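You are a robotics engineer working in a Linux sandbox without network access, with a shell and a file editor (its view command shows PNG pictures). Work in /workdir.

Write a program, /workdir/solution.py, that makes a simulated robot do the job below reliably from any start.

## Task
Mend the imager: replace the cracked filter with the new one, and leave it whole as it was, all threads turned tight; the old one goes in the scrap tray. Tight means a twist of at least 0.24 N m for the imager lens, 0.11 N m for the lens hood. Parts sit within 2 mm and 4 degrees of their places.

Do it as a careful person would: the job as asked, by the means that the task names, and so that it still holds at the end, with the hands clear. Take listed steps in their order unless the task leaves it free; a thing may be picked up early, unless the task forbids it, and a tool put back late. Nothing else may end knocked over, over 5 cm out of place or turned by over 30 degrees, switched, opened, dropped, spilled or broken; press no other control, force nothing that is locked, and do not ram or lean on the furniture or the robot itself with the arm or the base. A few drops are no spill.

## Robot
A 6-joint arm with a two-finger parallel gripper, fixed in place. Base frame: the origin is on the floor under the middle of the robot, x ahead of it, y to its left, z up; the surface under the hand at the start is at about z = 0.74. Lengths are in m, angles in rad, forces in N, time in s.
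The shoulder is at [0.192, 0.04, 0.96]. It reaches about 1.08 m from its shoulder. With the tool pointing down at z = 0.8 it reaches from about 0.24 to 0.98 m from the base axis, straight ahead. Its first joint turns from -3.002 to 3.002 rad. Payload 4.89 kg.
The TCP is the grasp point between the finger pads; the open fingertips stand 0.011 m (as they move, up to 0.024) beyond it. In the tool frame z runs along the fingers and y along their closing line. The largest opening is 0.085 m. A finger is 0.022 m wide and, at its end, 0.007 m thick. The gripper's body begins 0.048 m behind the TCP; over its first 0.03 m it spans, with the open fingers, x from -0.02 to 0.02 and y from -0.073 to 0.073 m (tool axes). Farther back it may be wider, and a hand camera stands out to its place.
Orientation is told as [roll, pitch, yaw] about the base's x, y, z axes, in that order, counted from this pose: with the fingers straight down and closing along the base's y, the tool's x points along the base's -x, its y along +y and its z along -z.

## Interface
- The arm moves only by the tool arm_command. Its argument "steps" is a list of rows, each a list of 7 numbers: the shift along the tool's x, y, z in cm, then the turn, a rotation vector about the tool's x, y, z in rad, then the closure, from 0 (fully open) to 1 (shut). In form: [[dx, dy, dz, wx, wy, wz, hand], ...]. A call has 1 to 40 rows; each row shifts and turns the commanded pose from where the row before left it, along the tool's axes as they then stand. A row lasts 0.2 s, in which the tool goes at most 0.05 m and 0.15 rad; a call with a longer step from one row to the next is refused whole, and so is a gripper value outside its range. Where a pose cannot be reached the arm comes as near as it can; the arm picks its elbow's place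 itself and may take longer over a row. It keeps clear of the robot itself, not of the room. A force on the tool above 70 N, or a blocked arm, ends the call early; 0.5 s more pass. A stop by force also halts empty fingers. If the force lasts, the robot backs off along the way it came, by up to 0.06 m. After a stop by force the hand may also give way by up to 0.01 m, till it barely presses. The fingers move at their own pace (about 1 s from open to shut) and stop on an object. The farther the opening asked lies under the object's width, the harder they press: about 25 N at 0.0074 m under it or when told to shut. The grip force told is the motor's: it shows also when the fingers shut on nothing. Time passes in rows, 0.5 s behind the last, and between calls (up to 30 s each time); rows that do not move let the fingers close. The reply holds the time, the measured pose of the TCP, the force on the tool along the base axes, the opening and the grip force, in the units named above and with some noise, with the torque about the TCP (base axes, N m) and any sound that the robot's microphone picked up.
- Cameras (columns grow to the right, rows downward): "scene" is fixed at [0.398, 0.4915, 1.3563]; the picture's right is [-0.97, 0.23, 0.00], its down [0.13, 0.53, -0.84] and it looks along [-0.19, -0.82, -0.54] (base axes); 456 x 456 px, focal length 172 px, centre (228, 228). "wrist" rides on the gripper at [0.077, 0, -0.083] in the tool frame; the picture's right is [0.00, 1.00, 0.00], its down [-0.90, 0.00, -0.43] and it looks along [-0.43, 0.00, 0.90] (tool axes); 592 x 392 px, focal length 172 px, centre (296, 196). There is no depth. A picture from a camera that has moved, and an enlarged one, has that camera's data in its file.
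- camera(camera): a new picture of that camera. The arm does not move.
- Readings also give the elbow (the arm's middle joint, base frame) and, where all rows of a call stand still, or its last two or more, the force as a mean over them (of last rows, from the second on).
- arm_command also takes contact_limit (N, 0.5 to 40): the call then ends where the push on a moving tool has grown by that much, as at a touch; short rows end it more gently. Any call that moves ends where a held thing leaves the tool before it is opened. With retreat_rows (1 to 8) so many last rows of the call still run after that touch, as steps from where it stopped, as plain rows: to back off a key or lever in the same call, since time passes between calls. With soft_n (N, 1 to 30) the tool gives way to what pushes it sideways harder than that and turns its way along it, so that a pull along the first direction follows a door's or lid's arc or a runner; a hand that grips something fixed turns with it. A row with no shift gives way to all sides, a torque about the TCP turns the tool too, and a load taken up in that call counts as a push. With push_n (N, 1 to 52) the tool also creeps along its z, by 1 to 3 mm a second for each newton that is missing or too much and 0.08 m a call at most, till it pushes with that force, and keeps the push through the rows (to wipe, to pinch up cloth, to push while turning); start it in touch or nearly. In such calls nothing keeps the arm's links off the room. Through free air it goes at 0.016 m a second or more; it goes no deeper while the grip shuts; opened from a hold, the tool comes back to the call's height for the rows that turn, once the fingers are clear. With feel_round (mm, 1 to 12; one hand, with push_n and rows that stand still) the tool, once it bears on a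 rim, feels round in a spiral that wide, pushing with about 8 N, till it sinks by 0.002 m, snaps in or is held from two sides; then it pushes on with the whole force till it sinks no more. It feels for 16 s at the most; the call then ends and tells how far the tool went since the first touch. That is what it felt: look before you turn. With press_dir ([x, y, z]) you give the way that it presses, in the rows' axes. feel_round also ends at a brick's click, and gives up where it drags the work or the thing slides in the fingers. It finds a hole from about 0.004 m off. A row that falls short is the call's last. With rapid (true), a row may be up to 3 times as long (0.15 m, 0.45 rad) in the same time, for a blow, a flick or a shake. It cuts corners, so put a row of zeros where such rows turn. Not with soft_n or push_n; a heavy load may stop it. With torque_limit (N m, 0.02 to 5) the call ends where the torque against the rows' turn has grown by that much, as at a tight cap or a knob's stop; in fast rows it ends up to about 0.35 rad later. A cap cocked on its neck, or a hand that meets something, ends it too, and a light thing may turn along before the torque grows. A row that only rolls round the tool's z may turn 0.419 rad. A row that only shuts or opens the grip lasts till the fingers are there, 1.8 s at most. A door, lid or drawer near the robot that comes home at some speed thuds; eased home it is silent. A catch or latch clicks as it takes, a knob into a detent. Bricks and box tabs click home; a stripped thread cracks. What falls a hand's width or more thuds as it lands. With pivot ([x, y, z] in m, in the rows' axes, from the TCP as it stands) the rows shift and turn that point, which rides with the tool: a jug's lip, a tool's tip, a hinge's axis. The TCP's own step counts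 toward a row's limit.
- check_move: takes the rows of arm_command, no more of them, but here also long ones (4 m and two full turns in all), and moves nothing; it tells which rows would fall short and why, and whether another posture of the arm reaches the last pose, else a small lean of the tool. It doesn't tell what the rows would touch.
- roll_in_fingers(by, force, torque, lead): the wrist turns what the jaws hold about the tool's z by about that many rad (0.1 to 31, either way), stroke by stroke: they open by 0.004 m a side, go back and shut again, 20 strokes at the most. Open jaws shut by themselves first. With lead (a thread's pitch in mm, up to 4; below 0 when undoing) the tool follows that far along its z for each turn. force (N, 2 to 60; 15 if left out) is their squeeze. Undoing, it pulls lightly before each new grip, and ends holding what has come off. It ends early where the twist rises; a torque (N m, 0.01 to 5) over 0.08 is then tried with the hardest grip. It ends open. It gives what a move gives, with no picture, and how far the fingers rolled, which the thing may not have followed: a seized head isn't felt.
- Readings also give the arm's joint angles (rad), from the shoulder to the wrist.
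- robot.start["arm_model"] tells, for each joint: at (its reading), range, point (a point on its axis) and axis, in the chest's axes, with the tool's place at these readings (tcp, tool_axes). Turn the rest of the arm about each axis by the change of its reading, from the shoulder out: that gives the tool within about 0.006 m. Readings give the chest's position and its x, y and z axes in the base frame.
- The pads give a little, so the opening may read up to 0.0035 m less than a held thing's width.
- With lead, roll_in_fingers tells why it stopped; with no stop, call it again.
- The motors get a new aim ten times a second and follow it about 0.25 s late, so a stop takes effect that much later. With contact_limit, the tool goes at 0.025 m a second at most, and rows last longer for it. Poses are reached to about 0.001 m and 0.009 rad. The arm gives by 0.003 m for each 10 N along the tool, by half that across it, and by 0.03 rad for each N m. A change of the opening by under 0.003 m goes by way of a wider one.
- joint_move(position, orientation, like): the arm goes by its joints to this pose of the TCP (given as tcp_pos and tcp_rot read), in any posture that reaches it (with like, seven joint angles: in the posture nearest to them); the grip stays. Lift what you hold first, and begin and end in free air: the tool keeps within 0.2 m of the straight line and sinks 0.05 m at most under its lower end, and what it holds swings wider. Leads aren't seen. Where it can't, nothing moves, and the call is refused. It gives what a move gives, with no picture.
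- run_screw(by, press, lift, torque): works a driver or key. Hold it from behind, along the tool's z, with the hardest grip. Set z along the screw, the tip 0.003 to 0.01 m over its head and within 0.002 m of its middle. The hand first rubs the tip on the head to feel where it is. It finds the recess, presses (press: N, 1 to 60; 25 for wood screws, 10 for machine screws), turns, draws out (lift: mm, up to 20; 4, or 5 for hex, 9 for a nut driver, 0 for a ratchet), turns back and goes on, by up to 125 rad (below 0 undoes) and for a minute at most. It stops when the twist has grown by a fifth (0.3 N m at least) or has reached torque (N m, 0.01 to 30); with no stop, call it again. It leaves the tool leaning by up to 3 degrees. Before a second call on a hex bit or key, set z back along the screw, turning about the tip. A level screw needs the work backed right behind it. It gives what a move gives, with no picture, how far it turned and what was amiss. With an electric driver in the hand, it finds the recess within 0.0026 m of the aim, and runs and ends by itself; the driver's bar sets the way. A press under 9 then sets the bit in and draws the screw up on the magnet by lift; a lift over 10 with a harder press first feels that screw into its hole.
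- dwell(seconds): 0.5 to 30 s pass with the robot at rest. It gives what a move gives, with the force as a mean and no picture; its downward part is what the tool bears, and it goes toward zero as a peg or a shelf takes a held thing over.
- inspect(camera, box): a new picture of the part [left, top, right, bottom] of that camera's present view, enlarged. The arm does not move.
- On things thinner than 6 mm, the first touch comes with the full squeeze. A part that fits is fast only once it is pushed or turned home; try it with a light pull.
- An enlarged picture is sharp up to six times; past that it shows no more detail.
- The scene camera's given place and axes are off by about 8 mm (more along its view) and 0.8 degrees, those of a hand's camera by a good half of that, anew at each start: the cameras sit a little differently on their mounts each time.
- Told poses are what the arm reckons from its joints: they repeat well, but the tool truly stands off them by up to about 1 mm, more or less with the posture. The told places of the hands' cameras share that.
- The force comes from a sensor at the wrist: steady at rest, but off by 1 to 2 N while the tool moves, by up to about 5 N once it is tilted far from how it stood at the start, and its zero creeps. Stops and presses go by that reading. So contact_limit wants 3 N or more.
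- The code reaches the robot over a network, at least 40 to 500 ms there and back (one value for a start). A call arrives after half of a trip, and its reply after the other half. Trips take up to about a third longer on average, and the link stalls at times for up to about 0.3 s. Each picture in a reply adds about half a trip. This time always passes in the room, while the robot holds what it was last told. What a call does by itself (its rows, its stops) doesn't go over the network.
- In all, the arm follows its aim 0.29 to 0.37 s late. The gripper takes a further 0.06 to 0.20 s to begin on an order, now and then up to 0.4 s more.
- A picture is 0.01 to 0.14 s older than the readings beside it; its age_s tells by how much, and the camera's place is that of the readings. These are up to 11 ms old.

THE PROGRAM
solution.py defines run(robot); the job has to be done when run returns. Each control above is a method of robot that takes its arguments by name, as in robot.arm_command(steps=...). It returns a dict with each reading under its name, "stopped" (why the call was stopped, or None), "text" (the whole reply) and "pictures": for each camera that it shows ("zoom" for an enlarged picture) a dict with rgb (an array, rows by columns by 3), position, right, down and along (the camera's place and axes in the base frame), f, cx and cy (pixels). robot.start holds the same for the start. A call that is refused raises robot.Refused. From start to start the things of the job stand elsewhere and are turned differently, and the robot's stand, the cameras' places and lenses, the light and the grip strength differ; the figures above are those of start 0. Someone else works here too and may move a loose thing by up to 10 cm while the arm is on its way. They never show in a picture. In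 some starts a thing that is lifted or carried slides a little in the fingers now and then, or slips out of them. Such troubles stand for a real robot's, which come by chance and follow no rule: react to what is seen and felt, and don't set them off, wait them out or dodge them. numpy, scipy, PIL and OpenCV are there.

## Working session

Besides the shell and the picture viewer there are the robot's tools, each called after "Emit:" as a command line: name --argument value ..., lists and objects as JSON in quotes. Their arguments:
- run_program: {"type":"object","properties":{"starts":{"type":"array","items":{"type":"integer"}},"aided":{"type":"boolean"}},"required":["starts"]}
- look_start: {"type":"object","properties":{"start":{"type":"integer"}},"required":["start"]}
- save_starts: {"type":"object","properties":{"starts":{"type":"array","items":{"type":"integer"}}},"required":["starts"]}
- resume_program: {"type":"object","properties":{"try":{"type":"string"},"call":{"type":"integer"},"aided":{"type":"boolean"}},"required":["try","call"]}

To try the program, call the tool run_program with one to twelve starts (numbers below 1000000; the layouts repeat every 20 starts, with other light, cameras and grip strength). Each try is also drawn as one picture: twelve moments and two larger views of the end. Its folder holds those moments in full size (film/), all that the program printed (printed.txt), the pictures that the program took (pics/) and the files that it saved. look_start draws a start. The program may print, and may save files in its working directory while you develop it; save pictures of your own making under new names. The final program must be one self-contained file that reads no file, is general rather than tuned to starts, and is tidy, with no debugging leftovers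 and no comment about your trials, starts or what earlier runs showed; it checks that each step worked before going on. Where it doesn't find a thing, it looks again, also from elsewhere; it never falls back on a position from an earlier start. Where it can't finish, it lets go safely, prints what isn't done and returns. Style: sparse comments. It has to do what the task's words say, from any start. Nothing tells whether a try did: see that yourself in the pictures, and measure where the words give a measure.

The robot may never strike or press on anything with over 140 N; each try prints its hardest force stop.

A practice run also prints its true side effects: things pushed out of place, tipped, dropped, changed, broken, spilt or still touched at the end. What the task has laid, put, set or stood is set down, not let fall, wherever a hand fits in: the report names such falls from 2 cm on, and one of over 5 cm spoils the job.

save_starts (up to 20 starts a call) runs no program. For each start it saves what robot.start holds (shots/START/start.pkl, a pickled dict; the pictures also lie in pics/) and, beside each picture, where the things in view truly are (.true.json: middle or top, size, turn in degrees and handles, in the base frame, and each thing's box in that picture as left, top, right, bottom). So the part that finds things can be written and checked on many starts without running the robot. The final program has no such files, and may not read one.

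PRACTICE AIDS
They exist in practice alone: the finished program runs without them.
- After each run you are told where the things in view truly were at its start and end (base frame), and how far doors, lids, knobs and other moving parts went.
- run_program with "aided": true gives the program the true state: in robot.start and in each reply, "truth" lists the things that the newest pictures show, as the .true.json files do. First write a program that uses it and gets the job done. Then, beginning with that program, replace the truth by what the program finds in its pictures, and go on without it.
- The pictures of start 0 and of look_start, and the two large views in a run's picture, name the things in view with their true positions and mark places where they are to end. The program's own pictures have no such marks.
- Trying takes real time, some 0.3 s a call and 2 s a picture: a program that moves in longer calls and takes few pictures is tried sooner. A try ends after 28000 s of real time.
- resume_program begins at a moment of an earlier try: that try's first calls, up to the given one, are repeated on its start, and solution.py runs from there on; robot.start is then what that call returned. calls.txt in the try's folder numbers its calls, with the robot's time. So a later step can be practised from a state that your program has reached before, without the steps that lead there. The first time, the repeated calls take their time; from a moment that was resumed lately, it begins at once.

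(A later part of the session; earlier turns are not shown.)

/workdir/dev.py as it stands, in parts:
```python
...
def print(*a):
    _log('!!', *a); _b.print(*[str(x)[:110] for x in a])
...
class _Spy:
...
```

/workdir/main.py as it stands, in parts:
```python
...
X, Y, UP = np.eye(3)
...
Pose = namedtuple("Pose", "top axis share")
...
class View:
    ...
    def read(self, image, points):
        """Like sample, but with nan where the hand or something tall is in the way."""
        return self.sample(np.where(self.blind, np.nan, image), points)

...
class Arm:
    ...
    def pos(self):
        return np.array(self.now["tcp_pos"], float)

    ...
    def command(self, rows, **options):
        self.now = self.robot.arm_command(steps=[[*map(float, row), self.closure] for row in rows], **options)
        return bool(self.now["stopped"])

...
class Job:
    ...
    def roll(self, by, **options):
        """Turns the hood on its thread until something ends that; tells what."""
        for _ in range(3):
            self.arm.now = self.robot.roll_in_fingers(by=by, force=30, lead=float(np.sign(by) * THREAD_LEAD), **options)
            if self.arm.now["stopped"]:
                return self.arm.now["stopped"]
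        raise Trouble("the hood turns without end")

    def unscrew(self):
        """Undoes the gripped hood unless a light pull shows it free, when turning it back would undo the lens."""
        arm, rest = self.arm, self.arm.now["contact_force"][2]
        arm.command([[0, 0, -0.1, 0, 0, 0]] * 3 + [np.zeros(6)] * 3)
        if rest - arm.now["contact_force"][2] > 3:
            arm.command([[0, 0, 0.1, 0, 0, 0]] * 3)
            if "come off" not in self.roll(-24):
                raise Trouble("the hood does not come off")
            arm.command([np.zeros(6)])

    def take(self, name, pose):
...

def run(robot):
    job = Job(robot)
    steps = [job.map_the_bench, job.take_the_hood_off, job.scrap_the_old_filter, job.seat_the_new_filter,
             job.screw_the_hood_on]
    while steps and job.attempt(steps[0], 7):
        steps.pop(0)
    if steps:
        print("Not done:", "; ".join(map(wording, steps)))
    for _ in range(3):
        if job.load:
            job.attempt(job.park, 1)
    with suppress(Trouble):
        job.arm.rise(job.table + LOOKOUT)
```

Emit:
run_program --starts '[511,517,620,628]' --aided true

```text
start 511: the program ran to its end; ended at 507 s after 197 calls; force stops 0; side effects: none; picture: runs/046_start511/film.png
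truly, at the start (base frame, m): new filter middle [0.507, 0.564, 0.747], turned 108.0 degrees; lamp ring middle [0.394, 0.735, 0.803], turned -90.0 degrees; imager lens middle [0.394, 0.735, 0.832], turned -90.0 degrees; lens hood middle [0.394, 0.735, 0.864], turned -90.0 degrees; cracked filter middle [0.394, 0.735, 0.861], turned -90.0 degrees; scrap tray inside top [0.271, 0.614, 0.744], turned 39.0 degrees; brown mailer left inner wall middle [0.338, 0.343, 0.741], turned to 0.0 degrees (shut 90.0, open 0.0); scrap tray middle [0.271, 0.614, 0.753], turned -141.0 degrees; brown mailer left wall top middle [0.338, 0.315, 0.741], turned to -0.0 degrees (shut 90.0, open 0.0); loan battery middle [0.464, 0.433, 0.753], turned -2.0 degrees; brown mailer left front ear middle [0.263, 0.28, 0.741], turned to -0.0 degrees (shut 90.0, open 0.0); brown mailer left outer wall middle [0.338, 0.287, 0.741], turned to -0.0 degrees (shut 90.0, open 0.0); brown mailer left back ear middle [0.413, 0.28, 0.741], turned to 0.0 degrees (shut 90.0, open 0.0)
truly, at the end (base frame, m): new filter middle [0.394, 0.735, 0.861], turned 104.0 degrees; lamp ring middle [0.394, 0.735, 0.803], turned -90.0 degrees; imager lens middle [0.394, 0.735, 0.832], turned -90.0 degrees; lens hood middle [0.394, 0.735, 0.864], turned 19.0 degrees; cracked filter middle [0.272, 0.614, 0.751], turned -173.0 degrees; scrap tray inside top [0.271, 0.614, 0.744], turned 39.0 degrees; leaflet middle [0.569, 0.823, 0.873], turned -94.0 degrees; scrap tray middle [0.271, 0.614, 0.753], turned -141.0 degrees
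truly, parts that move: brown mailer left inner wall turns from 90 (shut) to 0 (open) degrees: 0 at the start, 0 to 0 on the way, 0 at the end; brown mailer left wall top turns from 90 (shut) to 0 (open) degrees: -0 at the start, -0 to -0 on the way, -0 at the end; brown mailer left front ear turns from 90 (shut) to 0 (open) degrees: -0 at the start, -0 to -0 on the way, -0 at the end; brown mailer left outer wall turns from 90 (shut) to 0 (open) degrees: -0 at the start, -0 to -0 on the way, -0 at the end; brown mailer left back ear turns from 90 (shut) to 0 (open) degrees: 0 at the start, 0 to 0 on the way, 0 at the end; brown mailer front wall turns from 90 (shut) to 0 (open) degrees: 0 at the start, 0 to 0 on the way, 0 at the end; brown mailer left lid wing turns from 90 (shut) to 0 (open) degrees: 0 at the start, 0 to 0 on the way, 0 at the end; brown mailer lid turns from 90 (shut) to 0 (open) degrees: -0 at the start, -0 to -0 on the way, -0 at the end

start 517: the program ran to its end; ended at 761 s after 248 calls; force stops 0; side effects: none; picture: runs/046_start517/film.png
truly, at the start (base frame, m): new filter middle [0.281, 0.67, 0.747], turned -130.0 degrees; lamp ring middle [0.394, 0.735, 0.803], turned -90.0 degrees; imager lens middle [0.394, 0.735, 0.832], turned -90.0 degrees; lens hood middle [0.394, 0.735, 0.864], turned -90.0 degrees
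truly, at the end (base frame, m): new filter middle [0.394, 0.735, 0.861], turned -126.0 degrees; lamp ring middle [0.394, 0.735, 0.803], turned -90.0 degrees; imager lens middle [0.394, 0.735, 0.832], turned -90.0 degrees; lens hood middle [0.394, 0.735, 0.864], turned 20.0 degrees; cracked filter middle [0.383, 0.911, 0.751], turned 147.0 degrees; scrap tray inside top [0.384, 0.91, 0.744], turned 90.0 degrees; leaflet middle [0.615, 0.804, 0.873], turned -70.0 degrees; scrap tray middle [0.384, 0.91, 0.753], turned -90.0 degrees
truly, parts that move: brown mailer left inner wall turns from 90 (shut) to 0 (open) degrees: 0 at the start, 0 to 0 on the way, 0 at the end; brown mailer left wall top turns from 90 (shut) to 0 (open) degrees: -0 at the start, -0 to -0 on the way, -0 at the end; brown mailer left back ear turns from 90 (shut) to 0 (open) degrees: 0 at the start, 0 to 0 on the way, 0 at the end; brown mailer left lid wing turns from 90 (shut) to 0 (open) degrees: 0 at the start, 0 to 0 on the way, 0 at the end; brown mailer left outer wall turns from 90 (shut) to 0 (open) degrees: -0 at the start, -0 to -0 on the way, -0 at the end; brown mailer left front ear turns from 90 (shut) to 0 (open) degrees: -0 at the start, -0 to -0 on the way, -0 at the end; brown mailer lid turns from 90 (shut) to 0 (open) degrees: -0 at the start, -0 to -0 on the way, -0 at the end; brown mailer back wall turns from 90 (shut) to 0 (open) degrees: -0 at the start, -0 to -0 on the way, -0 at the end
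Trouble while trying to screw the hood on: the hood is slack just short of its stop, and is to be set on anew

start 620: the program ran to its end; ended at 426 s after 173 calls; force stops 0; side effects: none; picture: runs/046_start620/film.png
truly, at the start (base frame, m): new filter middle [0.237, -0.527, 0.747], turned 93.0 degrees; lamp ring middle [0.485, -0.544, 0.803], turned 180.0 degrees; imager lens middle [0.485, -0.544, 0.832], turned 180.0 degrees; lens hood middle [0.485, -0.544, 0.864], turned 180.0 degrees; cracked filter middle [0.485, -0.544, 0.861], turned 180.0 degrees; scrap tray inside top [0.66, -0.534, 0.744], turned 0.0 degrees; brown mailer left back ear middle [0.03, -0.563, 0.741], turned to 0.0 degrees (shut 90.0, open 0.0); brown mailer left wall top middle [0.065, -0.488, 0.741], turned to -0.0 degrees (shut 90.0, open 0.0); brown mailer left outer wall middle [0.037, -0.488, 0.741], turned to -0.0 degrees (shut 90.0, open 0.0); brown mailer left inner wall middle [0.093, -0.488, 0.741], turned to 0.0 degrees (shut 90.0, open 0.0); brown mailer left lid wing middle [0.022, -0.642, 0.741], turned to 0.0 degrees (shut 90.0, open 0.0); loan battery middle [0.183, -0.614, 0.753], turned -92.0 degrees; brown mailer left front ear middle [0.03, -0.413, 0.741], turned to -0.0 degrees (shut 90.0, open 0.0); brown mailer back wall middle [-0.085, -0.565, 0.741], turned to -0.0 degrees (shut 90.0, open 0.0); brown mailer middle [-0.085, -0.488, 0.741], turned 180.0 degrees; brown mailer lid middle [-0.085, -0.641, 0.741], turned to -0.0 degrees (shut 90.0, open 0.0)
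truly, at the end (base frame, m): new filter middle [0.485, -0.544, 0.861], turned 89.0 degrees; lamp ring middle [0.485, -0.544, 0.803], turned 180.0 degrees; imager lens middle [0.485, -0.544, 0.832], turned 180.0 degrees; lens hood middle [0.485, -0.544, 0.864], turned -173.0 degrees; cracked filter middle [0.661, -0.535, 0.751], turned -169.0 degrees; scrap tray inside top [0.66, -0.534, 0.744], turned 0.0 degrees; scrap tray middle [0.66, -0.534, 0.753], turned -180.0 degrees; leaflet middle [0.56, -0.872, 0.873], turned -165.0 degrees
truly, parts that move: brown mailer left back ear turns from 90 (shut) to 0 (open) degrees: 0 at the start, 0 to 0 on the way, 0 at the end; brown mailer left wall top turns from 90 (shut) to 0 (open) degrees: -0 at the start, -0 to -0 on the way, -0 at the end; brown mailer left outer wall turns from 90 (shut) to 0 (open) degrees: -0 at the start, -0 to -0 on the way, -0 at the end; brown mailer left inner wall turns from 90 (shut) to 0 (open) degrees: 0 at the start, 0 to 0 on the way, 0 at the end; brown mailer left lid wing turns from 90 (shut) to 0 (open) degrees: 0 at the start, 0 to 0 on the way, 0 at the end; brown mailer left front ear turns from 90 (shut) to 0 (open) degrees: -0 at the start, -0 to -0 on the way, -0 at the end; brown mailer back wall turns from 90 (shut) to 0 (open) degrees: -0 at the start, -0 to -0 on the way, -0 at the end; brown mailer lid turns from 90 (shut) to 0 (open) degrees: -0 at the start, -0 to -0 on the way, -0 at the end

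start 628: the program ran to its end; ended at 447 s after 187 calls; force stops 0; side effects: none; picture: runs/046_start628/film.png
truly, at the start (base frame, m): new filter middle [0.338, 0.392, 0.747], turned -92.0 degrees; lamp ring middle [0.444, 0.585, 0.803], turned -90.0 degrees; imager lens middle [0.444, 0.585, 0.832], turned -90.0 degrees; lens hood middle [0.444, 0.585, 0.864], turned -90.0 degrees; cracked filter middle [0.444, 0.585, 0.861], turned -90.0 degrees; scrap tray inside top [0.434, 0.76, 0.744], turned 90.0 degrees; loan battery middle [0.514, 0.283, 0.753], turned -2.0 degrees; brown mailer left inner wall middle [0.388, 0.193, 0.741], turned to 0.0 degrees (shut 90.0, open 0.0); brown mailer left wall top middle [0.388, 0.165, 0.741], turned to -0.0 degrees (shut 90.0, open 0.0); brown mailer left outer wall middle [0.388, 0.137, 0.741], turned to -0.0 degrees (shut 90.0, open 0.0); brown mailer left back ear middle [0.463, 0.13, 0.741], turned to 0.0 degrees (shut 90.0, open 0.0); brown mailer left front ear middle [0.313, 0.13, 0.741], turned to -0.0 degrees (shut 90.0, open 0.0); brown mailer left lid wing middle [0.542, 0.122, 0.741], turned to 0.0 degrees (shut 90.0, open 0.0)
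truly, at the end (base frame, m): new filter middle [0.444, 0.585, 0.861], turned -102.0 degrees; lamp ring middle [0.444, 0.585, 0.803], turned -90.0 degrees; imager lens middle [0.444, 0.585, 0.832], turned -90.0 degrees; lens hood middle [0.444, 0.585, 0.864], turned 9.0 degrees; cracked filter middle [0.435, 0.761, 0.751], turned -90.0 degrees; scrap tray inside top [0.434, 0.76, 0.744], turned 90.0 degrees; scrap tray middle [0.434, 0.76, 0.753], turned -90.0 degrees; leaflet middle [0.76, 0.632, 0.873], turned -79.0 degrees
truly, parts that move: brown mailer left inner wall turns from 90 (shut) to 0 (open) degrees: 0 at the start, 0 to 0 on the way, 0 at the end; brown mailer left wall top turns from 90 (shut) to 0 (open) degrees: -0 at the start, -0 to -0 on the way, -0 at the end; brown mailer left outer wall turns from 90 (shut) to 0 (open) degrees: -0 at the start, -0 to -0 on the way, -0 at the end; brown mailer left back ear turns from 90 (shut) to 0 (open) degrees: 0 at the start, 0 to 0 on the way, 0 at the end; brown mailer left front ear turns from 90 (shut) to 0 (open) degrees: -0 at the start, -0 to -0 on the way, -0 at the end; brown mailer left lid wing turns from 90 (shut) to 0 (open) degrees: 0 at the start, 0 to 0 on the way, 0 at the end; brown mailer front wall turns from 90 (shut) to 0 (open) degrees: 0 at the start, 0 to 0 on the way, 0 at the end; brown mailer back wall turns from 90 (shut) to 0 (open) degrees: -0 at the start, -0 to -0 on the way, -0 at the end
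```

```bash
cd /workdir && for s in 511 517 620 628; do echo == $s; grep -E "cmd|^off|rolled|^twist|roll_in|!!" runs/046_start$s/log.txt | sed -E 's/rot=\[[^]]*\] //; s/ T=\[[^]]*\]//' | cut -c1-150; done
```

```text
== 511
 [58] t=84.3 cmd 6 rows [ 0. 0. -0.3 0. 0. 0. ] p=[0.3936, 0.736, 0.8799] F=[-2.3, 1.8, -3.2] w=0.0493
 [59] t=85.8 cmd 3 rows [0. 0. 0.3 0. 0. 0. ] p=[0.3936, 0.736, 0.8799] F=[-2.6, 1.7, 1.0] w=0.0493
 [60] fingers rolled: -14.486
 [61] t=189.2 roll_in_fingers stopped: it has come off its thread and is still held F=[-0.5, 0.0, 0.0] p=[0.3936, 0.7355, 0.8881] w=0.0493
 [61] fingers rolled: -6.283
 [62] t=190.3 cmd 1 rows [0. 0. 0. 0. 0. 0.] p=[0.3936, 0.7355, 0.8881] F=[-0.2, 0.1, 0.0] w=0.0493
 [153] fingers rolled: 16.93
 [154] t=441.7 roll_in_fingers stopped: the twist at the wrist rose to the torque asked for F=[-0.3, -0.1, 0.5] p=[0.3931, 0.7357, 0.8827] w=0.0742
 [154] fingers rolled: 1.85
twist 0.16 0.02 0.02 0.02 0.03 0.15 0.18 0.19 0.18 0.18 0.19 0.17 0.18 0.18 0.18 0.18 0.18 0.17 0.18 0.2 0.18 0.13 0.17 0.36 -0.18 -0.07 0.16 0.18 0.2
== 517
 [65] t=106.8 cmd 6 rows [ 0. 0. -0.3 0. 0. 0. ] p=[0.3936, 0.7348, 0.8779] F=[0.0, -0.4, -8.0] w=0.0493
 [66] t=108.4 cmd 3 rows [0. 0. 0.3 0. 0. 0. ] p=[0.3936, 0.7348, 0.8779] F=[-0.7, -1.1, 0.3] w=0.0493
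 [67] fingers rolled: -15.882
 [68] t=198.1 roll_in_fingers stopped: it has come off its thread and is still held F=[-0.3, 0.0, 0.2] p=[0.3944, 0.7352, 0.8871] w=0.0493
 [68] fingers rolled: -3.142
 [69] t=199.3 cmd 1 rows [0. 0. 0. 0. 0. 0.] p=[0.3944, 0.7352, 0.887] F=[-0.3, -0.1, 0.2] w=0.0493
 [144] t=412.9 roll_in_fingers stopped: the twist at the wrist rose to the torque asked for F=[-0.1, 0.1, 0.0] p=[0.3941, 0.7352, 0.88] w=0.0728
 [144] fingers rolled: 18.605
twist 0.21 0.22 0.19 0.2 0.02 0.01 0.03 0.03 0.04 0.01 0.02 0.04 0.03 0.03 0.03 0.02 0.03 0.02 0.03 0.02 0.13 0.55 0.01 0.04 0.04 0.03 0.02 0.25 0.49
!! Trouble while trying to screw the hood on: the hood is slack just short of its stop, and is to be set on anew
 [188] t=485.3 cmd 6 rows [ 0. 0. -0.3 0. 0. 0. ] p=[0.3942, 0.7353, 0.8793] F=[-3.0, 0.3, -3.8] w=0.0496
 [189] t=486.9 cmd 3 rows [0. 0. 0.3 0. 0. 0. ] p=[0.3942, 0.7353, 0.8793] F=[-3.6, -1.0, 1.7] w=0.0496
 [190] fingers rolled: -14.486
 [191] t=590.3 roll_in_fingers stopped: it has come off its thread and is still held F=[-0.6, 0.0, 0.1] p=[0.3939, 0.7349, 0.8878] w=0.0496
 [191] fingers rolled: -6.283
 [192] t=591.5 cmd 1 rows [0. 0. 0. 0. 0. 0.] p=[0.3939, 0.7349, 0.8877] F=[-0.6, 0.2, -0.2] w=0.0496
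 [205] t=690.5 roll_in_fingers stopped: the twist at the wrist rose to the torque asked for F=[0.3, 0.0, 0.3] p=[0.3938, 0.7349, 0.8806] w=0.0733
 [205] fingers rolled: 18.413
twist 0.18 0.18 0.17 0.16 0.18 0.21 0.2 0.19 0.2 0.19 0.2 0.21 0.19 0.2 0.19 0.22 0.17 0.18 0.21 0.19 0.21 0.22 0.22 0.23 0.34 -0.2 -0.05 -0.03 0.19 0
off 2.2 {}
== 620
 [60] t=83.7 cmd 6 rows [ 0. 0. -0.3 0. 0. 0. ] p=[0.4847, -0.5448, 0.8786] F=[0.1, -0.5, -8.4] w=0.0496
 [61] t=85.1 cmd 3 rows [0. 0. 0.3 0. 0. 0. ] p=[0.4847, -0.5449, 0.8786] F=[-0.2, 0.6, 0.3] w=0.0496
 [62] fingers rolled: -15.882
 [63] t=179.0 roll_in_fingers stopped: it has come off its thread and is still held F=[-0.3, -0.4, -0.8] p=[0.4846, -0.5447, 0.8869] w=0.0496
 [63] fingers rolled: -3.142
 [64] t=180.0 cmd 1 rows [0. 0. 0. 0. 0. 0.] p=[0.4846, -0.5447, 0.8869] F=[0.0, -0.4, -0.5] w=0.0496
 [137] t=373.4 roll_in_fingers stopped: the twist at the wrist rose to the torque asked for F=[-0.2, -0.5, -0.3] p=[0.485, -0.5454, 0.8809] w=0.0732
 [137] fingers rolled: 18.692
twist 0.19 0.04 0.04 0.05 0.05 0.05 0.05 0.05 0.05 0.05 0.04 0.04 0.04 0.16 0.21 0.22 0.22 0.22 0.24 0.53 -0.16 0.0 0.19 0.21 0.21 0.34
== 628
 [59] t=81.1 cmd 6 rows [ 0. 0. -0.3 0. 0. 0. ] p=[0.4438, 0.5856, 0.8791] F=[0.5, -0.1, -5.0] w=0.05
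 [60] t=82.5 cmd 3 rows [0. 0. 0.3 0. 0. 0. ] p=[0.4438, 0.5856, 0.879] F=[0.4, -0.9, 2.3] w=0.05
 [61] fingers rolled: -14.486
 [62] t=185.9 roll_in_fingers stopped: it has come off its thread and is still held F=[0.6, 0.4, 0.2] p=[0.4435, 0.5852, 0.8883] w=0.05
 [62] fingers rolled: -6.283
 [63] t=186.9 cmd 1 rows [0. 0. 0. 0. 0. 0.] p=[0.4435, 0.5852, 0.8882] F=[0.6, 0.0, -0.1] w=0.05
 [141] t=383.4 roll_in_fingers stopped: the twist at the wrist rose to the torque asked for F=[0.2, 0.2, 0.4] p=[0.4439, 0.5853, 0.882] w=0.0734
 [141] fingers rolled: 18.5
twist 0.16 0.19 0.18 0.17 0.17 0.18 0.19 0.19 0.22 0.2 0.17 0.2 0.2 0.18 0.19 0.2 0.21 0.19 0.19 0.21 0.19 0.19 0.19 0.19 0.2 0.24 0.24 0.54 -0.19 -0.
```

```bash
cd /workdir && python - <<'E'
s=open('main.py').read()
old=s[s.index('        arm, rest = self.arm, self.arm.now["contact_force"][2]\n'):s.index('            if "come off" not in self.roll(-24):')]
new='''        arm, height = self.arm, self.arm.pos[2]
        arm.command([[0, 0, -0.1, 0, 0, 0]] * 4)
        if arm.pos[2] < height + 0.0015:
            arm.command([[0, 0, 0.1, 0, 0, 0]] * 4)
'''
s=s.replace(old,new)
open('main.py','w').write(s)
s=open('main.py').read()+open('dev.py').read()
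s+='''
def run(robot):
    spy = _Spy(robot)
    job = Job.__new__(Job)
    job.robot, job.arm = spy, Arm(spy)
    job.imager, job.load, job.things = np.array([0.4437, 0.585, 0.74]), None, {}
    job.arm.closure = 1 - 0.062 / 0.085
    spy.verbose = 1
    job.take("hood", Pose(job.imager + 0.1443 * UP, UP, 1.0))
    spy.inspect(camera="wrist", box=[150, 80, 450, 280])
    for l in _LINES: _b.print(l[:170])
'''
open('solution.py','w').write(s)
E
grep -n -A12 "def unscrew" main.py
```

```text
948:    def unscrew(self):
949-        """Undoes the gripped hood unless a light pull shows it free, when turning it back would undo the lens."""
950-        arm, height = self.arm, self.arm.pos[2]
951-        arm.command([[0, 0, -0.1, 0, 0, 0]] * 4)
952-        if arm.pos[2] < height + 0.0015:
953-            arm.command([[0, 0, 0.1, 0, 0, 0]] * 4)
954-            if "come off" not in self.roll(-24):
955-                raise Trouble("the hood does not come off")
956-            arm.command([np.zeros(6)])
957-
958-    def take(self, name, pose):
959-        arm, part = self.arm, PARTS[name]
960-        grip = grip_pose(part, pose, *arm.angles[:2])
```

Emit:
resume_program --try "038_start628" --call 148 --aided true

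```text
start 628: the program ran to its end; ended at 335 s after 5 calls; force stops 0; side effects: ir hood is still touched; picture: runs/047_start628/film.png
truly, at the start (base frame, m): new filter middle [0.338, 0.392, 0.747], turned -92.0 degrees; lamp ring middle [0.444, 0.585, 0.803], turned -90.0 degrees; imager lens middle [0.444, 0.585, 0.832], turned -90.0 degrees; lens hood middle [0.444, 0.585, 0.864], turned -90.0 degrees; cracked filter middle [0.444, 0.585, 0.861], turned -90.0 degrees; scrap tray inside top [0.434, 0.76, 0.744], turned 90.0 degrees; loan battery middle [0.514, 0.283, 0.753], turned -2.0 degrees; brown mailer left inner wall middle [0.388, 0.193, 0.741], turned to 0.0 degrees (shut 90.0, open 0.0); brown mailer left wall top middle [0.388, 0.165, 0.741], turned to -0.0 degrees (shut 90.0, open 0.0); brown mailer left outer wall middle [0.388, 0.137, 0.741], turned to -0.0 degrees (shut 90.0, open 0.0); brown mailer left back ear middle [0.463, 0.13, 0.741], turned to 0.0 degrees (shut 90.0, open 0.0); brown mailer left front ear middle [0.313, 0.13, 0.741], turned to -0.0 degrees (shut 90.0, open 0.0); brown mailer left lid wing middle [0.542, 0.122, 0.741], turned to 0.0 degrees (shut 90.0, open 0.0)
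truly, at the end (base frame, m): new filter middle [0.444, 0.585, 0.861], turned -96.0 degrees; lamp ring middle [0.444, 0.585, 0.803], turned -90.0 degrees; imager lens middle [0.444, 0.585, 0.832], turned -90.0 degrees; lens hood middle [0.444, 0.585, 0.9], turned 13.0 degrees; cracked filter middle [0.434, 0.761, 0.751], turned -90.0 degrees; scrap tray inside top [0.434, 0.76, 0.744], turned 90.0 degrees; scrap tray middle [0.434, 0.76, 0.753], turned -90.0 degrees; leaflet middle [0.76, 0.632, 0.873], turned -79.0 degrees; loan battery middle [0.514, 0.283, 0.753], turned -2.0 degrees; brown mailer left inner wall middle [0.388, 0.193, 0.741], turned to 0.0 degrees (shut 90.0, open 0.0)
truly, parts that move: brown mailer left inner wall turns from 90 (shut) to 0 (open) degrees: 0 at the start, 0 to 0 on the way, 0 at the end; brown mailer left wall top turns from 90 (shut) to 0 (open) degrees: -0 at the start, -0 to -0 on the way, -0 at the end; brown mailer left outer wall turns from 90 (shut) to 0 (open) degrees: -0 at the start, -0 to -0 on the way, -0 at the end; brown mailer left back ear turns from 90 (shut) to 0 (open) degrees: 0 at the start, 0 to 0 on the way, 0 at the end; brown mailer left front ear turns from 90 (shut) to 0 (open) degrees: -0 at the start, -0 to -0 on the way, -0 at the end; brown mailer left lid wing turns from 90 (shut) to 0 (open) degrees: 0 at the start, 0 to 0 on the way, 0 at the end
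 [1] t=329.5 cmd 1 rows [0.0427 0.0439 0.1825 0. 0. 0. ] p=[0.4431, 0.5845, 0.8803] rot=[0.0, -0.007, 2.903] F=[0.4, 0.3, 0.6] T=[-0.04, 0.06, 0.02] w=0.0619
 [2] t=330.8 cmd 1 rows [0. 0. 0. 0. 0. 0.] p=[0.4434, 0.5851, 0.8807] rot=[-0.002, -0.005, 2.903] F=[0.9, 3.0, 1.1] T=[-0.04, 0.04, 0.02] w=0.05
 [3] t=332.4 cmd 4 rows [ 0. 0. -0.4 0. 0. 0. ] p=[0.4435, 0.5853, 0.8841] rot=[0.0, -0.005, 2.903] F=[0.0, 0.2, 0.0] T=[-0.02, 0.01, 0.01] w=0.05
 [4] t=334.6 cmd 7 rows [-0.015 0. -3. 0. 0. 0. ] p=[0.4433, 0.585, 0.9141] rot=[0.0, -0.005, 2.903] F=[0.3, 0.0, -0.1] T=[0.0, 0.05, 0.01] w=0.05
take hood [-0.005 0. -1. ] [ 2.903 -0.005 0. ] 0.05 grip 32.9
 [5] zoom t=334.6 new filter [0.444, 0.585, 0.861] tilt 0 yaw -96.0; imager lens [0.444, 0.585, 0.832] tilt 0 yaw -90.0; lens hood [0.444, 0.585, 0.9] tilt 0 yaw 13.0; cr
```

```bash
cd /workdir && cp main.py solution.py && python -c "import solution" && awk 'length>120' solution.py | wc -l; grep -c "truth\|pickle" solution.py
```

```text
0
0
```

Emit:
run_program --starts '[720,721,722,725,727,728,730,734,736,738]'

```text
start 720: the program ran to its end; ended at 448 s after 174 calls; force stops 0; side effects: none; picture: runs/048_start720/film.png
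truly, at the start (base frame, m): lamp ring middle [0.485, -0.544, 0.803], turned 180.0 degrees; imager lens middle [0.485, -0.544, 0.832], turned 180.0 degrees; lens hood middle [0.485, -0.544, 0.864], turned 180.0 degrees; cracked filter middle [0.485, -0.544, 0.861], turned 180.0 degrees; scrap tray inside top [0.66, -0.534, 0.744], turned 0.0 degrees
truly, at the end (base frame, m): new filter middle [0.485, -0.544, 0.861], turned 89.0 degrees; lamp ring middle [0.485, -0.544, 0.803], turned 180.0 degrees; imager lens middle [0.485, -0.544, 0.832], turned 180.0 degrees; lens hood middle [0.485, -0.544, 0.864], turned -174.0 degrees; cracked filter middle [0.659, -0.534, 0.751], turned -168.0 degrees; scrap tray inside top [0.66, -0.534, 0.744], turned 0.0 degrees; scrap tray middle [0.66, -0.534, 0.753], turned 180.0 degrees; leaflet middle [0.56, -0.872, 0.873], turned -165.0 degrees
truly, parts that move: brown mailer left inner wall turns from 90 (shut) to 0 (open) degrees: 0 at the start, 0 to 0 on the way, 0 at the end; brown mailer left lid wing turns from 90 (shut) to 0 (open) degrees: 0 at the start, 0 to 0 on the way, 0 at the end; brown mailer left back ear turns from 90 (shut) to 0 (open) degrees: 0 at the start, 0 to 0 on the way, 0 at the end; brown mailer left outer wall turns from 90 (shut) to 0 (open) degrees: -0 at the start, -0 to -0 on the way, -0 at the end; brown mailer back wall turns from 90 (shut) to 0 (open) degrees: -0 at the start, -0 to -0 on the way, -0 at the end; brown mailer lid turns from 90 (shut) to 0 (open) degrees: -0 at the start, -0 to -0 on the way, -0 at the end; brown mailer front wall turns from 90 (shut) to 0 (open) degrees: 0 at the start, 0 to 0 on the way, 0 at the end; brown mailer tuck flap turns from 90 (shut) to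 0 (open) degrees: -0 at the start, -0 to -0 on the way, -0 at the end

start 721: the program ran to its end; ended at 492 s after 189 calls; force stops 0; side effects: none; picture: runs/048_start721/film.png
truly, at the start (base frame, m): new filter middle [0.351, 0.449, 0.747], turned -72.0 degrees; lamp ring middle [0.444, 0.635, 0.803], turned -90.0 degrees; imager lens middle [0.444, 0.635, 0.832], turned -90.0 degrees; lens hood middle [0.444, 0.635, 0.864], turned -90.0 degrees; cracked filter middle [0.444, 0.635, 0.861], turned -90.0 degrees; brown mailer left lid wing middle [0.542, 0.172, 0.741], turned to 0.0 degrees (shut 90.0, open 0.0); brown mailer left back ear middle [0.463, 0.18, 0.741], turned to 0.0 degrees (shut 90.0, open 0.0); brown mailer lid middle [0.541, 0.065, 0.741], turned to -0.0 degrees (shut 90.0, open 0.0); brown mailer back wall middle [0.465, 0.065, 0.741], turned to -0.0 degrees (shut 90.0, open 0.0); brown mailer tuck flap middle [0.614, 0.065, 0.741], turned to -0.0 degrees (shut 90.0, open 0.0); brown mailer left outer wall middle [0.388, 0.187, 0.741], turned to -0.0 degrees (shut 90.0, open 0.0); loan battery middle [0.514, 0.333, 0.753], turned -2.0 degrees; leaflet middle [0.803, 0.065, 0.873], turned -90.0 degrees; brown mailer left wall top middle [0.388, 0.215, 0.741], turned to -0.0 degrees (shut 90.0, open 0.0); brown mailer left inner wall middle [0.388, 0.243, 0.741], turned to 0.0 degrees (shut 90.0, open 0.0); brown mailer middle [0.388, 0.065, 0.741], turned -90.0 degrees
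truly, at the end (base frame, m): new filter middle [0.444, 0.635, 0.861], turned -54.0 degrees; lamp ring middle [0.444, 0.635, 0.803], turned -90.0 degrees; imager lens middle [0.444, 0.635, 0.832], turned -90.0 degrees; lens hood middle [0.444, 0.635, 0.864], turned 16.0 degrees; cracked filter middle [0.434, 0.811, 0.751], turned -108.0 degrees; scrap tray inside top [0.434, 0.81, 0.744], turned 90.0 degrees; scrap tray middle [0.434, 0.81, 0.753], turned -90.0 degrees; leaflet middle [0.745, 0.77, 0.873], turned -75.0 degrees
truly, parts that move: brown mailer left lid wing turns from 90 (shut) to 0 (open) degrees: 0 at the start, 0 to 0 on the way, 0 at the end; brown mailer left back ear turns from 90 (shut) to 0 (open) degrees: 0 at the start, 0 to 0 on the way, 0 at the end; brown mailer lid turns from 90 (shut) to 0 (open) degrees: -0 at the start, -0 to -0 on the way, -0 at the end; brown mailer back wall turns from 90 (shut) to 0 (open) degrees: -0 at the start, -0 to -0 on the way, -0 at the end; brown mailer tuck flap turns from 90 (shut) to 0 (open) degrees: -0 at the start, -0 to -0 on the way, -0 at the end; brown mailer left outer wall turns from 90 (shut) to 0 (open) degrees: -0 at the start, -0 to -0 on the way, -0 at the end; brown mailer left wall top turns from 90 (shut) to 0 (open) degrees: -0 at the start, -0 to -0 on the way, -0 at the end; brown mailer left inner wall turns from 90 (shut) to 0 (open) degrees: 0 at the start, 0 to 0 on the way, 0 at the end
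Trouble while trying to seat the new filter: stopped in row 1: the held thing left the tool; the commanded pose is now the measured one

start 722: the program ran to its end; ended at 420 s after 172 calls; force stops 0; side effects: none; picture: runs/048_start722/film.png
truly, at the start (base frame, m): new filter middle [0.49, 0.501, 0.747], turned -60.0 degrees; lamp ring middle [0.394, 0.635, 0.803], turned -90.0 degrees; imager lens middle [0.394, 0.635, 0.832], turned -90.0 degrees; lens hood middle [0.394, 0.635, 0.864], turned -90.0 degrees; cracked filter middle [0.394, 0.635, 0.861], turned -90.0 degrees; scrap tray inside top [0.384, 0.81, 0.744], turned 90.0 degrees; loan battery middle [0.464, 0.333, 0.753], turned -2.0 degrees; brown mailer left lid wing middle [0.492, 0.172, 0.741], turned to 0.0 degrees (shut 90.0, open 0.0); brown mailer left back ear middle [0.413, 0.18, 0.741], turned to 0.0 degrees (shut 90.0, open 0.0); brown mailer left inner wall middle [0.338, 0.243, 0.741], turned to 0.0 degrees (shut 90.0, open 0.0); brown mailer left wall top middle [0.338, 0.215, 0.741], turned to -0.0 degrees (shut 90.0, open 0.0); brown mailer left outer wall middle [0.338, 0.187, 0.741], turned to -0.0 degrees (shut 90.0, open 0.0); leaflet middle [0.753, 0.065, 0.873], turned -90.0 degrees; leaflet middle [0.677, 0.645, 0.873], turned -89.0 degrees; brown mailer tuck flap middle [0.564, 0.065, 0.741], turned to -0.0 degrees (shut 90.0, open 0.0); brown mailer lid middle [0.491, 0.065, 0.741], turned to -0.0 degrees (shut 90.0, open 0.0)
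truly, at the end (base frame, m): new filter middle [0.394, 0.635, 0.861], turned -63.0 degrees; lamp ring middle [0.394, 0.635, 0.803], turned -90.0 degrees; imager lens middle [0.394, 0.635, 0.832], turned -90.0 degrees; lens hood middle [0.394, 0.635, 0.864], turned -37.0 degrees; cracked filter middle [0.383, 0.811, 0.751], turned -117.0 degrees; scrap tray inside top [0.384, 0.81, 0.744], turned 90.0 degrees; scrap tray middle [0.384, 0.81, 0.753], turned -90.0 degrees; leaflet middle [0.677, 0.645, 0.873], turned -89.0 degrees
truly, parts that move: brown mailer left lid wing turns from 90 (shut) to 0 (open) degrees: 0 at the start, 0 to 0 on the way, 0 at the end; brown mailer left back ear turns from 90 (shut) to 0 (open) degrees: 0 at the start, 0 to 0 on the way, 0 at the end; brown mailer left inner wall turns from 90 (shut) to 0 (open) degrees: 0 at the start, 0 to 0 on the way, 0 at the end; brown mailer left wall top turns from 90 (shut) to 0 (open) degrees: -0 at the start, -0 to -0 on the way, -0 at the end; brown mailer left outer wall turns from 90 (shut) to 0 (open) degrees: -0 at the start, -0 to -0 on the way, -0 at the end; brown mailer tuck flap turns from 90 (shut) to 0 (open) degrees: -0 at the start, -0 to -0 on the way, -0 at the end; brown mailer lid turns from 90 (shut) to 0 (open) degrees: -0 at the start, -0 to -0 on the way, -0 at the end; brown mailer left front ear turns from 90 (shut) to 0 (open) degrees: -0 at the start, -0 to -0 on the way, -0 at the end

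start 725: the program ran to its end; ended at 492 s after 183 calls; force stops 0; side effects: none; picture: runs/048_start725/film.png
truly, at the start (base frame, m): new filter middle [0.343, 0.37, 0.747], turned -79.0 degrees; lamp ring middle [0.494, 0.585, 0.803], turned -90.0 degrees; imager lens middle [0.494, 0.585, 0.832], turned -90.0 degrees; lens hood middle [0.494, 0.585, 0.864], turned -90.0 degrees; cracked filter middle [0.494, 0.585, 0.861], turned -90.0 degrees; scrap tray inside top [0.484, 0.76, 0.744], turned 90.0 degrees; brown mailer left wall top middle [0.438, 0.165, 0.741], turned to -0.0 degrees (shut 90.0, open 0.0); brown mailer left inner wall middle [0.438, 0.193, 0.741], turned to 0.0 degrees (shut 90.0, open 0.0); brown mailer left outer wall middle [0.438, 0.137, 0.741], turned to -0.0 degrees (shut 90.0, open 0.0); brown mailer left back ear middle [0.513, 0.13, 0.741], turned to 0.0 degrees (shut 90.0, open 0.0); loan battery middle [0.564, 0.283, 0.753], turned -2.0 degrees; brown mailer left front ear middle [0.363, 0.13, 0.741], turned to -0.0 degrees (shut 90.0, open 0.0); brown mailer left lid wing middle [0.592, 0.122, 0.741], turned to 0.0 degrees (shut 90.0, open 0.0); brown mailer back wall middle [0.515, 0.015, 0.741], turned to -0.0 degrees (shut 90.0, open 0.0); brown mailer middle [0.438, 0.015, 0.741], turned -90.0 degrees; brown mailer lid middle [0.591, 0.015, 0.741], turned to -0.0 degrees (shut 90.0, open 0.0)
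truly, at the end (base frame, m): new filter middle [0.494, 0.585, 0.861], turned -80.0 degrees; lamp ring middle [0.494, 0.585, 0.803], turned -90.0 degrees; imager lens middle [0.494, 0.585, 0.832], turned -90.0 degrees; lens hood middle [0.494, 0.585, 0.864], turned 4.0 degrees; cracked filter middle [0.485, 0.759, 0.751], turned -90.0 degrees; scrap tray inside top [0.484, 0.76, 0.744], turned 90.0 degrees; leaflet middle [0.719, 0.564, 0.873], turned -76.0 degrees; scrap tray middle [0.484, 0.76, 0.753], turned -90.0 degrees
truly, parts that move: brown mailer left wall top turns from 90 (shut) to 0 (open) degrees: -0 at the start, -0 to -0 on the way, -0 at the end; brown mailer left inner wall turns from 90 (shut) to 0 (open) degrees: 0 at the start, 0 to 0 on the way, 0 at the end; brown mailer left outer wall turns from 90 (shut) to 0 (open) degrees: -0 at the start, -0 to -0 on the way, -0 at the end; brown mailer left back ear turns from 90 (shut) to 0 (open) degrees: 0 at the start, 0 to 0 on the way, 0 at the end; brown mailer left front ear turns from 90 (shut) to 0 (open) degrees: -0 at the start, -0 to -0 on the way, -0 at the end; brown mailer left lid wing turns from 90 (shut) to 0 (open) degrees: 0 at the start, 0 to 0 on the way, 0 at the end; brown mailer back wall turns from 90 (shut) to 0 (open) degrees: -0 at the start, -0 to -0 on the way, -0 at the end; brown mailer lid turns from 90 (shut) to 0 (open) degrees: -0 at the start, -0 to -0 on the way, -0 at the end

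start 727: the program ran to its end; ended at 503 s after 199 calls; force stops 0; side effects: none; picture: runs/048_start727/film.png
truly, at the start (base frame, m): new filter middle [0.468, 0.471, 0.747], turned -17.0 degrees; lamp ring middle [0.394, 0.635, 0.803], turned -90.0 degrees; imager lens middle [0.394, 0.635, 0.832], turned -90.0 degrees; lens hood middle [0.394, 0.635, 0.864], turned -90.0 degrees; cracked filter middle [0.394, 0.635, 0.861], turned -90.0 degrees; scrap tray inside top [0.384, 0.81, 0.744], turned 90.0 degrees
truly, at the end (base frame, m): new filter middle [0.394, 0.635, 0.861], turned -13.0 degrees; lamp ring middle [0.394, 0.635, 0.803], turned -90.0 degrees; imager lens middle [0.394, 0.635, 0.832], turned -90.0 degrees; lens hood middle [0.394, 0.635, 0.864], turned 15.0 degrees; cracked filter middle [0.384, 0.81, 0.751], turned -112.0 degrees; scrap tray inside top [0.384, 0.81, 0.744], turned 90.0 degrees; scrap tray middle [0.384, 0.81, 0.753], turned -90.0 degrees; leaflet middle [0.706, 0.701, 0.873], turned -90.0 degrees; loan battery middle [0.464, 0.333, 0.753], turned -2.0 degrees
truly, parts that move: brown mailer left inner wall turns from 90 (shut) to 0 (open) degrees: 0 at the start, 0 to 0 on the way, 0 at the end; brown mailer left wall top turns from 90 (shut) to 0 (open) degrees: -0 at the start, -0 to -0 on the way, -0 at the end; brown mailer left outer wall turns from 90 (shut) to 0 (open) degrees: -0 at the start, -0 to -0 on the way, -0 at the end; brown mailer left front ear turns from 90 (shut) to 0 (open) degrees: -0 at the start, -0 to -0 on the way, -0 at the end; brown mailer left back ear turns from 90 (shut) to 0 (open) degrees: 0 at the start, 0 to 0 on the way, 0 at the end; brown mailer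 left lid wing turns from 90 (shut) to 0 (open) degrees: 0 at the start, 0 to 0 on the way, 0 at the end; brown mailer front wall turns from 90 (shut) to 0 (open) degrees: 0 at the start, 0 to 0 on the way, 0 at the end; brown mailer back wall turns from 90 (shut) to 0 (open) degrees: -0 at the start, -0 to -0 on the way, -0 at the end
Trouble while trying to seat the new filter: stopped in row 6: the held thing left the tool; the commanded pose is now the measured one

start 728: the program ran to its end; ended at 1325 s after 384 calls; force stops 0; side effects: none; picture: runs/048_start728/film.png
truly, at the start (base frame, m): new filter middle [0.338, 0.392, 0.747], turned -92.0 degrees; lamp ring middle [0.444, 0.585, 0.803], turned -90.0 degrees; imager lens middle [0.444, 0.585, 0.832], turned -90.0 degrees; lens hood middle [0.444, 0.585, 0.864], turned -90.0 degrees; cracked filter middle [0.444, 0.585, 0.861], turned -90.0 degrees; scrap tray inside top [0.434, 0.76, 0.744], turned 90.0 degrees; loan battery middle [0.514, 0.283, 0.753], turned -2.0 degrees; brown mailer left inner wall middle [0.388, 0.193, 0.741], turned to 0.0 degrees (shut 90.0, open 0.0); brown mailer left wall top middle [0.388, 0.165, 0.741], turned to -0.0 degrees (shut 90.0, open 0.0); brown mailer left back ear middle [0.463, 0.131, 0.741], turned to 0.0 degrees (shut 90.0, open 0.0); brown mailer left outer wall middle [0.388, 0.137, 0.741], turned to -0.0 degrees (shut 90.0, open 0.0); brown mailer left lid wing middle [0.542, 0.122, 0.741], turned to 0.0 degrees (shut 90.0, open 0.0); brown mailer left front ear middle [0.313, 0.131, 0.741], turned to -0.0 degrees (shut 90.0, open 0.0)
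truly, at the end (base frame, m): new filter middle [0.444, 0.585, 0.861], turned -93.0 degrees; lamp ring middle [0.444, 0.585, 0.803], turned -90.0 degrees; imager lens middle [0.444, 0.585, 0.832], turned -90.0 degrees; lens hood middle [0.444, 0.585, 0.864], turned 141.0 degrees; cracked filter middle [0.434, 0.76, 0.751], turned -46.0 degrees; scrap tray inside top [0.434, 0.76, 0.744], turned 90.0 degrees; scrap tray middle [0.434, 0.76, 0.753], turned -90.0 degrees; leaflet middle [0.759, 0.632, 0.873], turned -79.0 degrees
truly, parts that move: brown mailer left inner wall turns from 90 (shut) to 0 (open) degrees: 0 at the start, 0 to 0 on the way, 0 at the end; brown mailer left wall top turns from 90 (shut) to 0 (open) degrees: -0 at the start, -0 to -0 on the way, -0 at the end; brown mailer left back ear turns from 90 (shut) to 0 (open) degrees: 0 at the start, 0 to 0 on the way, 0 at the end; brown mailer left outer wall turns from 90 (shut) to 0 (open) degrees: -0 at the start, -0 to -0 on the way, -0 at the end; brown mailer left lid wing turns from 90 (shut) to 0 (open) degrees: 0 at the start, 0 to 0 on the way, 0 at the end; brown mailer left front ear turns from 90 (shut) to 0 (open) degrees: -0 at the start, -0 to -0 on the way, -0 at the end; brown mailer tuck flap turns from 90 (shut) to 0 (open) degrees: -0 at the start, -0 to -0 on the way, -0 at the end; brown mailer lid turns from 90 (shut) to 0 (open) degrees: -0 at the start, -0 to -0 on the way, -0 at the end
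Trouble while trying to take the hood off: the hood is not in the fingers
Trouble while trying to screw the hood on: the hood is slack just short of its stop, and is to be set on anew
Trouble while trying to screw the hood on: the hood is slack just short of its stop, and is to be set on anew
Trouble while trying to screw the hood on: the hood is slack just short of its stop, and is to be set on anew

start 730: the program ran to its end; ended at 466 s after 174 calls; force stops 0; side effects: none; picture: runs/048_start730/film.png
truly, at the start (base frame, m): new filter middle [0.405, -0.418, 0.747], turned 3.0 degrees; lamp ring middle [0.535, -0.494, 0.803], turned 180.0 degrees; imager lens middle [0.535, -0.494, 0.832], turned 180.0 degrees; lens hood middle [0.535, -0.494, 0.864], turned 180.0 degrees; cracked filter middle [0.535, -0.494, 0.861], turned 180.0 degrees; scrap tray inside top [0.71, -0.484, 0.744], turned 0.0 degrees
truly, at the end (base frame, m): new filter middle [0.535, -0.494, 0.861], turned 2.0 degrees; lamp ring middle [0.535, -0.494, 0.803], turned 180.0 degrees; imager lens middle [0.535, -0.494, 0.832], turned 180.0 degrees; lens hood middle [0.535, -0.494, 0.864], turned -179.0 degrees; cracked filter middle [0.71, -0.484, 0.751], turned -168.0 degrees; scrap tray inside top [0.71, -0.484, 0.744], turned 0.0 degrees; scrap tray middle [0.71, -0.484, 0.753], turned -180.0 degrees; leaflet middle [0.568, -0.791, 0.873], turned 172.0 degrees
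truly, parts that move: brown mailer left inner wall turns from 90 (shut) to 0 (open) degrees: 0 at the start, 0 to 0 on the way, 0 at the end; brown mailer left back ear turns from 90 (shut) to 0 (open) degrees: 0 at the start, 0 to 0 on the way, 0 at the end; brown mailer left lid wing turns from 90 (shut) to 0 (open) degrees: 0 at the start, 0 to 0 on the way, 0 at the end; brown mailer left outer wall turns from 90 (shut) to 0 (open) degrees: -0 at the start, -0 to -0 on the way, -0 at the end; brown mailer left front ear turns from 90 (shut) to 0 (open) degrees: -0 at the start, -0 to -0 on the way, -0 at the end; brown mailer lid turns from 90 (shut) to 0 (open) degrees: -0 at the start, -0 to -0 on the way, -0 at the end; brown mailer back wall turns from 90 (shut) to 0 (open) degrees: -0 at the start, -0 to -0 on the way, -0 at the end; brown mailer front wall turns from 90 (shut) to 0 (open) degrees: 0 at the start, 0 to 0 on the way, 0 at the end

start 734: the program ran to its end; ended at 490 s after 177 calls; force stops 0; side effects: none; picture: runs/048_start734/film.png
truly, at the start (base frame, m): new filter middle [0.457, 0.494, 0.747], turned -180.0 degrees; lamp ring middle [0.394, 0.635, 0.803], turned -90.0 degrees; imager lens middle [0.394, 0.635, 0.832], turned -90.0 degrees; lens hood middle [0.394, 0.635, 0.864], turned -90.0 degrees; cracked filter middle [0.394, 0.635, 0.861], turned -90.0 degrees; scrap tray inside top [0.384, 0.81, 0.744], turned 90.0 degrees; brown mailer left inner wall middle [0.338, 0.243, 0.741], turned to 0.0 degrees (shut 90.0, open 0.0); loan battery middle [0.464, 0.333, 0.753], turned -2.0 degrees; brown mailer left wall top middle [0.338, 0.215, 0.741], turned to -0.0 degrees (shut 90.0, open 0.0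); brown mailer left front ear middle [0.263, 0.18, 0.741], turned to -0.0 degrees (shut 90.0, open 0.0); brown mailer left outer wall middle [0.338, 0.187, 0.741], turned to -0.0 degrees (shut 90.0, open 0.0)
truly, at the end (base frame, m): new filter middle [0.394, 0.635, 0.861], turned -175.0 degrees; lamp ring middle [0.394, 0.635, 0.803], turned -90.0 degrees; imager lens middle [0.394, 0.635, 0.832], turned -90.0 degrees; lens hood middle [0.394, 0.635, 0.864], turned -5.0 degrees; cracked filter middle [0.384, 0.811, 0.751], turned -117.0 degrees; scrap tray inside top [0.384, 0.81, 0.744], turned 90.0 degrees; scrap tray middle [0.384, 0.81, 0.753], turned -90.0 degrees; leaflet middle [0.692, 0.755, 0.873], turned -70.0 degrees
truly, parts that move: brown mailer left inner wall turns from 90 (shut) to 0 (open) degrees: 0 at the start, 0 to 0 on the way, 0 at the end; brown mailer left wall top turns from 90 (shut) to 0 (open) degrees: -0 at the start, -0 to -0 on the way, -0 at the end; brown mailer left front ear turns from 90 (shut) to 0 (open) degrees: -0 at the start, -0 to -0 on the way, -0 at the end; brown mailer left outer wall turns from 90 (shut) to 0 (open) degrees: -0 at the start, -0 to -0 on the way, -0 at the end; brown mailer left back ear turns from 90 (shut) to 0 (open) degrees: 0 at the start, 0 to 0 on the way, 0 at the end; brown mailer left lid wing turns from 90 (shut) to 0 (open) degrees: 0 at the start, 0 to 0 on the way, 0 at the end; brown mailer front wall turns from 90 (shut) to 0 (open) degrees: 0 at the start, 0 to 0 on the way, 0 at the end; brown mailer back wall turns from 90 (shut) to 0 (open) degrees: -0 at the start, -0 to -0 on the way, -0 at the end

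start 736: the program ran to its end; ended at 449 s after 167 calls; force stops 0; side effects: none; picture: runs/048_start736/film.png
truly, at the start (base frame, m): new filter middle [0.411, 0.533, 0.747], turned -100.0 degrees; lamp ring middle [0.444, 0.685, 0.803], turned -90.0 degrees; imager lens middle [0.444, 0.685, 0.832], turned -90.0 degrees; lens hood middle [0.444, 0.685, 0.864], turned -90.0 degrees; cracked filter middle [0.444, 0.685, 0.861], turned -90.0 degrees; scrap tray inside top [0.434, 0.86, 0.744], turned 90.0 degrees; loan battery middle [0.514, 0.383, 0.753], turned -2.0 degrees; brown mailer left inner wall middle [0.388, 0.293, 0.741], turned to 0.0 degrees (shut 90.0, open 0.0); brown mailer left wall top middle [0.388, 0.265, 0.741], turned to -0.0 degrees (shut 90.0, open 0.0); brown mailer left back ear middle [0.463, 0.23, 0.741], turned to 0.0 degrees (shut 90.0, open 0.0); brown mailer left outer wall middle [0.388, 0.237, 0.741], turned to -0.0 degrees (shut 90.0, open 0.0); brown mailer left lid wing middle [0.542, 0.222, 0.741], turned to 0.0 degrees (shut 90.0, open 0.0); brown mailer left front ear middle [0.313, 0.23, 0.741], turned to -0.0 degrees (shut 90.0, open 0.0); brown mailer back wall middle [0.465, 0.115, 0.741], turned to -0.0 degrees (shut 90.0, open 0.0); brown mailer middle [0.388, 0.115, 0.741], turned -90.0 degrees; brown mailer lid middle [0.541, 0.115, 0.741], turned to -0.0 degrees (shut 90.0, open 0.0)
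truly, at the end (base frame, m): new filter middle [0.444, 0.685, 0.861], turned -103.0 degrees; lamp ring middle [0.444, 0.685, 0.803], turned -90.0 degrees; imager lens middle [0.444, 0.685, 0.832], turned -90.0 degrees; lens hood middle [0.444, 0.685, 0.864], turned -7.0 degrees; cracked filter middle [0.435, 0.861, 0.751], turned 116.0 degrees; scrap tray inside top [0.434, 0.86, 0.744], turned 90.0 degrees; leaflet middle [0.695, 0.725, 0.873], turned -96.0 degrees; scrap tray middle [0.434, 0.86, 0.753], turned -90.0 degrees
truly, parts that move: brown mailer left inner wall turns from 90 (shut) to 0 (open) degrees: 0 at the start, 0 to 0 on the way, 0 at the end; brown mailer left wall top turns from 90 (shut) to 0 (open) degrees: -0 at the start, -0 to -0 on the way, -0 at the end; brown mailer left back ear turns from 90 (shut) to 0 (open) degrees: 0 at the start, 0 to 0 on the way, 0 at the end; brown mailer left outer wall turns from 90 (shut) to 0 (open) degrees: -0 at the start, -0 to -0 on the way, -0 at the end; brown mailer left lid wing turns from 90 (shut) to 0 (open) degrees: 0 at the start, 0 to 0 on the way, 0 at the end; brown mailer left front ear turns from 90 (shut) to 0 (open) degrees: -0 at the start, -0 to -0 on the way, -0 at the end; brown mailer back wall turns from 90 (shut) to 0 (open) degrees: -0 at the start, -0 to -0 on the way, -0 at the end; brown mailer lid turns from 90 (shut) to 0 (open) degrees: -0 at the start, -0 to -0 on the way, -0 at the end

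start 738: the program ran to its end; ended at 476 s after 189 calls; force stops 0; side effects: none; picture: runs/048_start738/film.png
truly, at the start (base frame, m): new filter middle [0.306, 0.53, 0.747], turned 93.0 degrees; lamp ring middle [0.394, 0.635, 0.803], turned -90.0 degrees; imager lens middle [0.394, 0.635, 0.832], turned -90.0 degrees; lens hood middle [0.394, 0.635, 0.864], turned -90.0 degrees; cracked filter middle [0.394, 0.635, 0.861], turned -90.0 degrees; scrap tray inside top [0.384, 0.81, 0.744], turned 90.0 degrees
truly, at the end (base frame, m): new filter middle [0.394, 0.635, 0.861], turned 98.0 degrees; lamp ring middle [0.394, 0.635, 0.803], turned -90.0 degrees; imager lens middle [0.394, 0.635, 0.832], turned -90.0 degrees; lens hood middle [0.394, 0.635, 0.864], turned -3.0 degrees; cracked filter middle [0.384, 0.811, 0.751], turned -107.0 degrees; scrap tray inside top [0.384, 0.81, 0.744], turned 90.0 degrees; leaflet middle [0.655, 0.712, 0.873], turned -98.0 degrees; scrap tray middle [0.384, 0.81, 0.753], turned -90.0 degrees
truly, parts that move: brown mailer left inner wall turns from 90 (shut) to 0 (open) degrees: 0 at the start, 0 to 0 on the way, 0 at the end; brown mailer left wall top turns from 90 (shut) to 0 (open) degrees: -0 at the start, -0 to -0 on the way, -0 at the end; brown mailer left back ear turns from 90 (shut) to 0 (open) degrees: 0 at the start, 0 to 0 on the way, 0 at the end; brown mailer left outer wall turns from 90 (shut) to 0 (open) degrees: -0 at the start, -0 to -0 on the way, -0 at the end; brown mailer left lid wing turns from 90 (shut) to 0 (open) degrees: 0 at the start, 0 to 0 on the way, 0 at the end; brown mailer left front ear turns from 90 (shut) to 0 (open) degrees: -0 at the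 start, -0 to -0 on the way, -0 at the end; brown mailer back wall turns from 90 (shut) to 0 (open) degrees: -0 at the start, -0 to -0 on the way, -0 at the end; brown mailer front wall turns from 90 (shut) to 0 (open) degrees: 0 at the start, 0 to 0 on the way, 0 at the end
```

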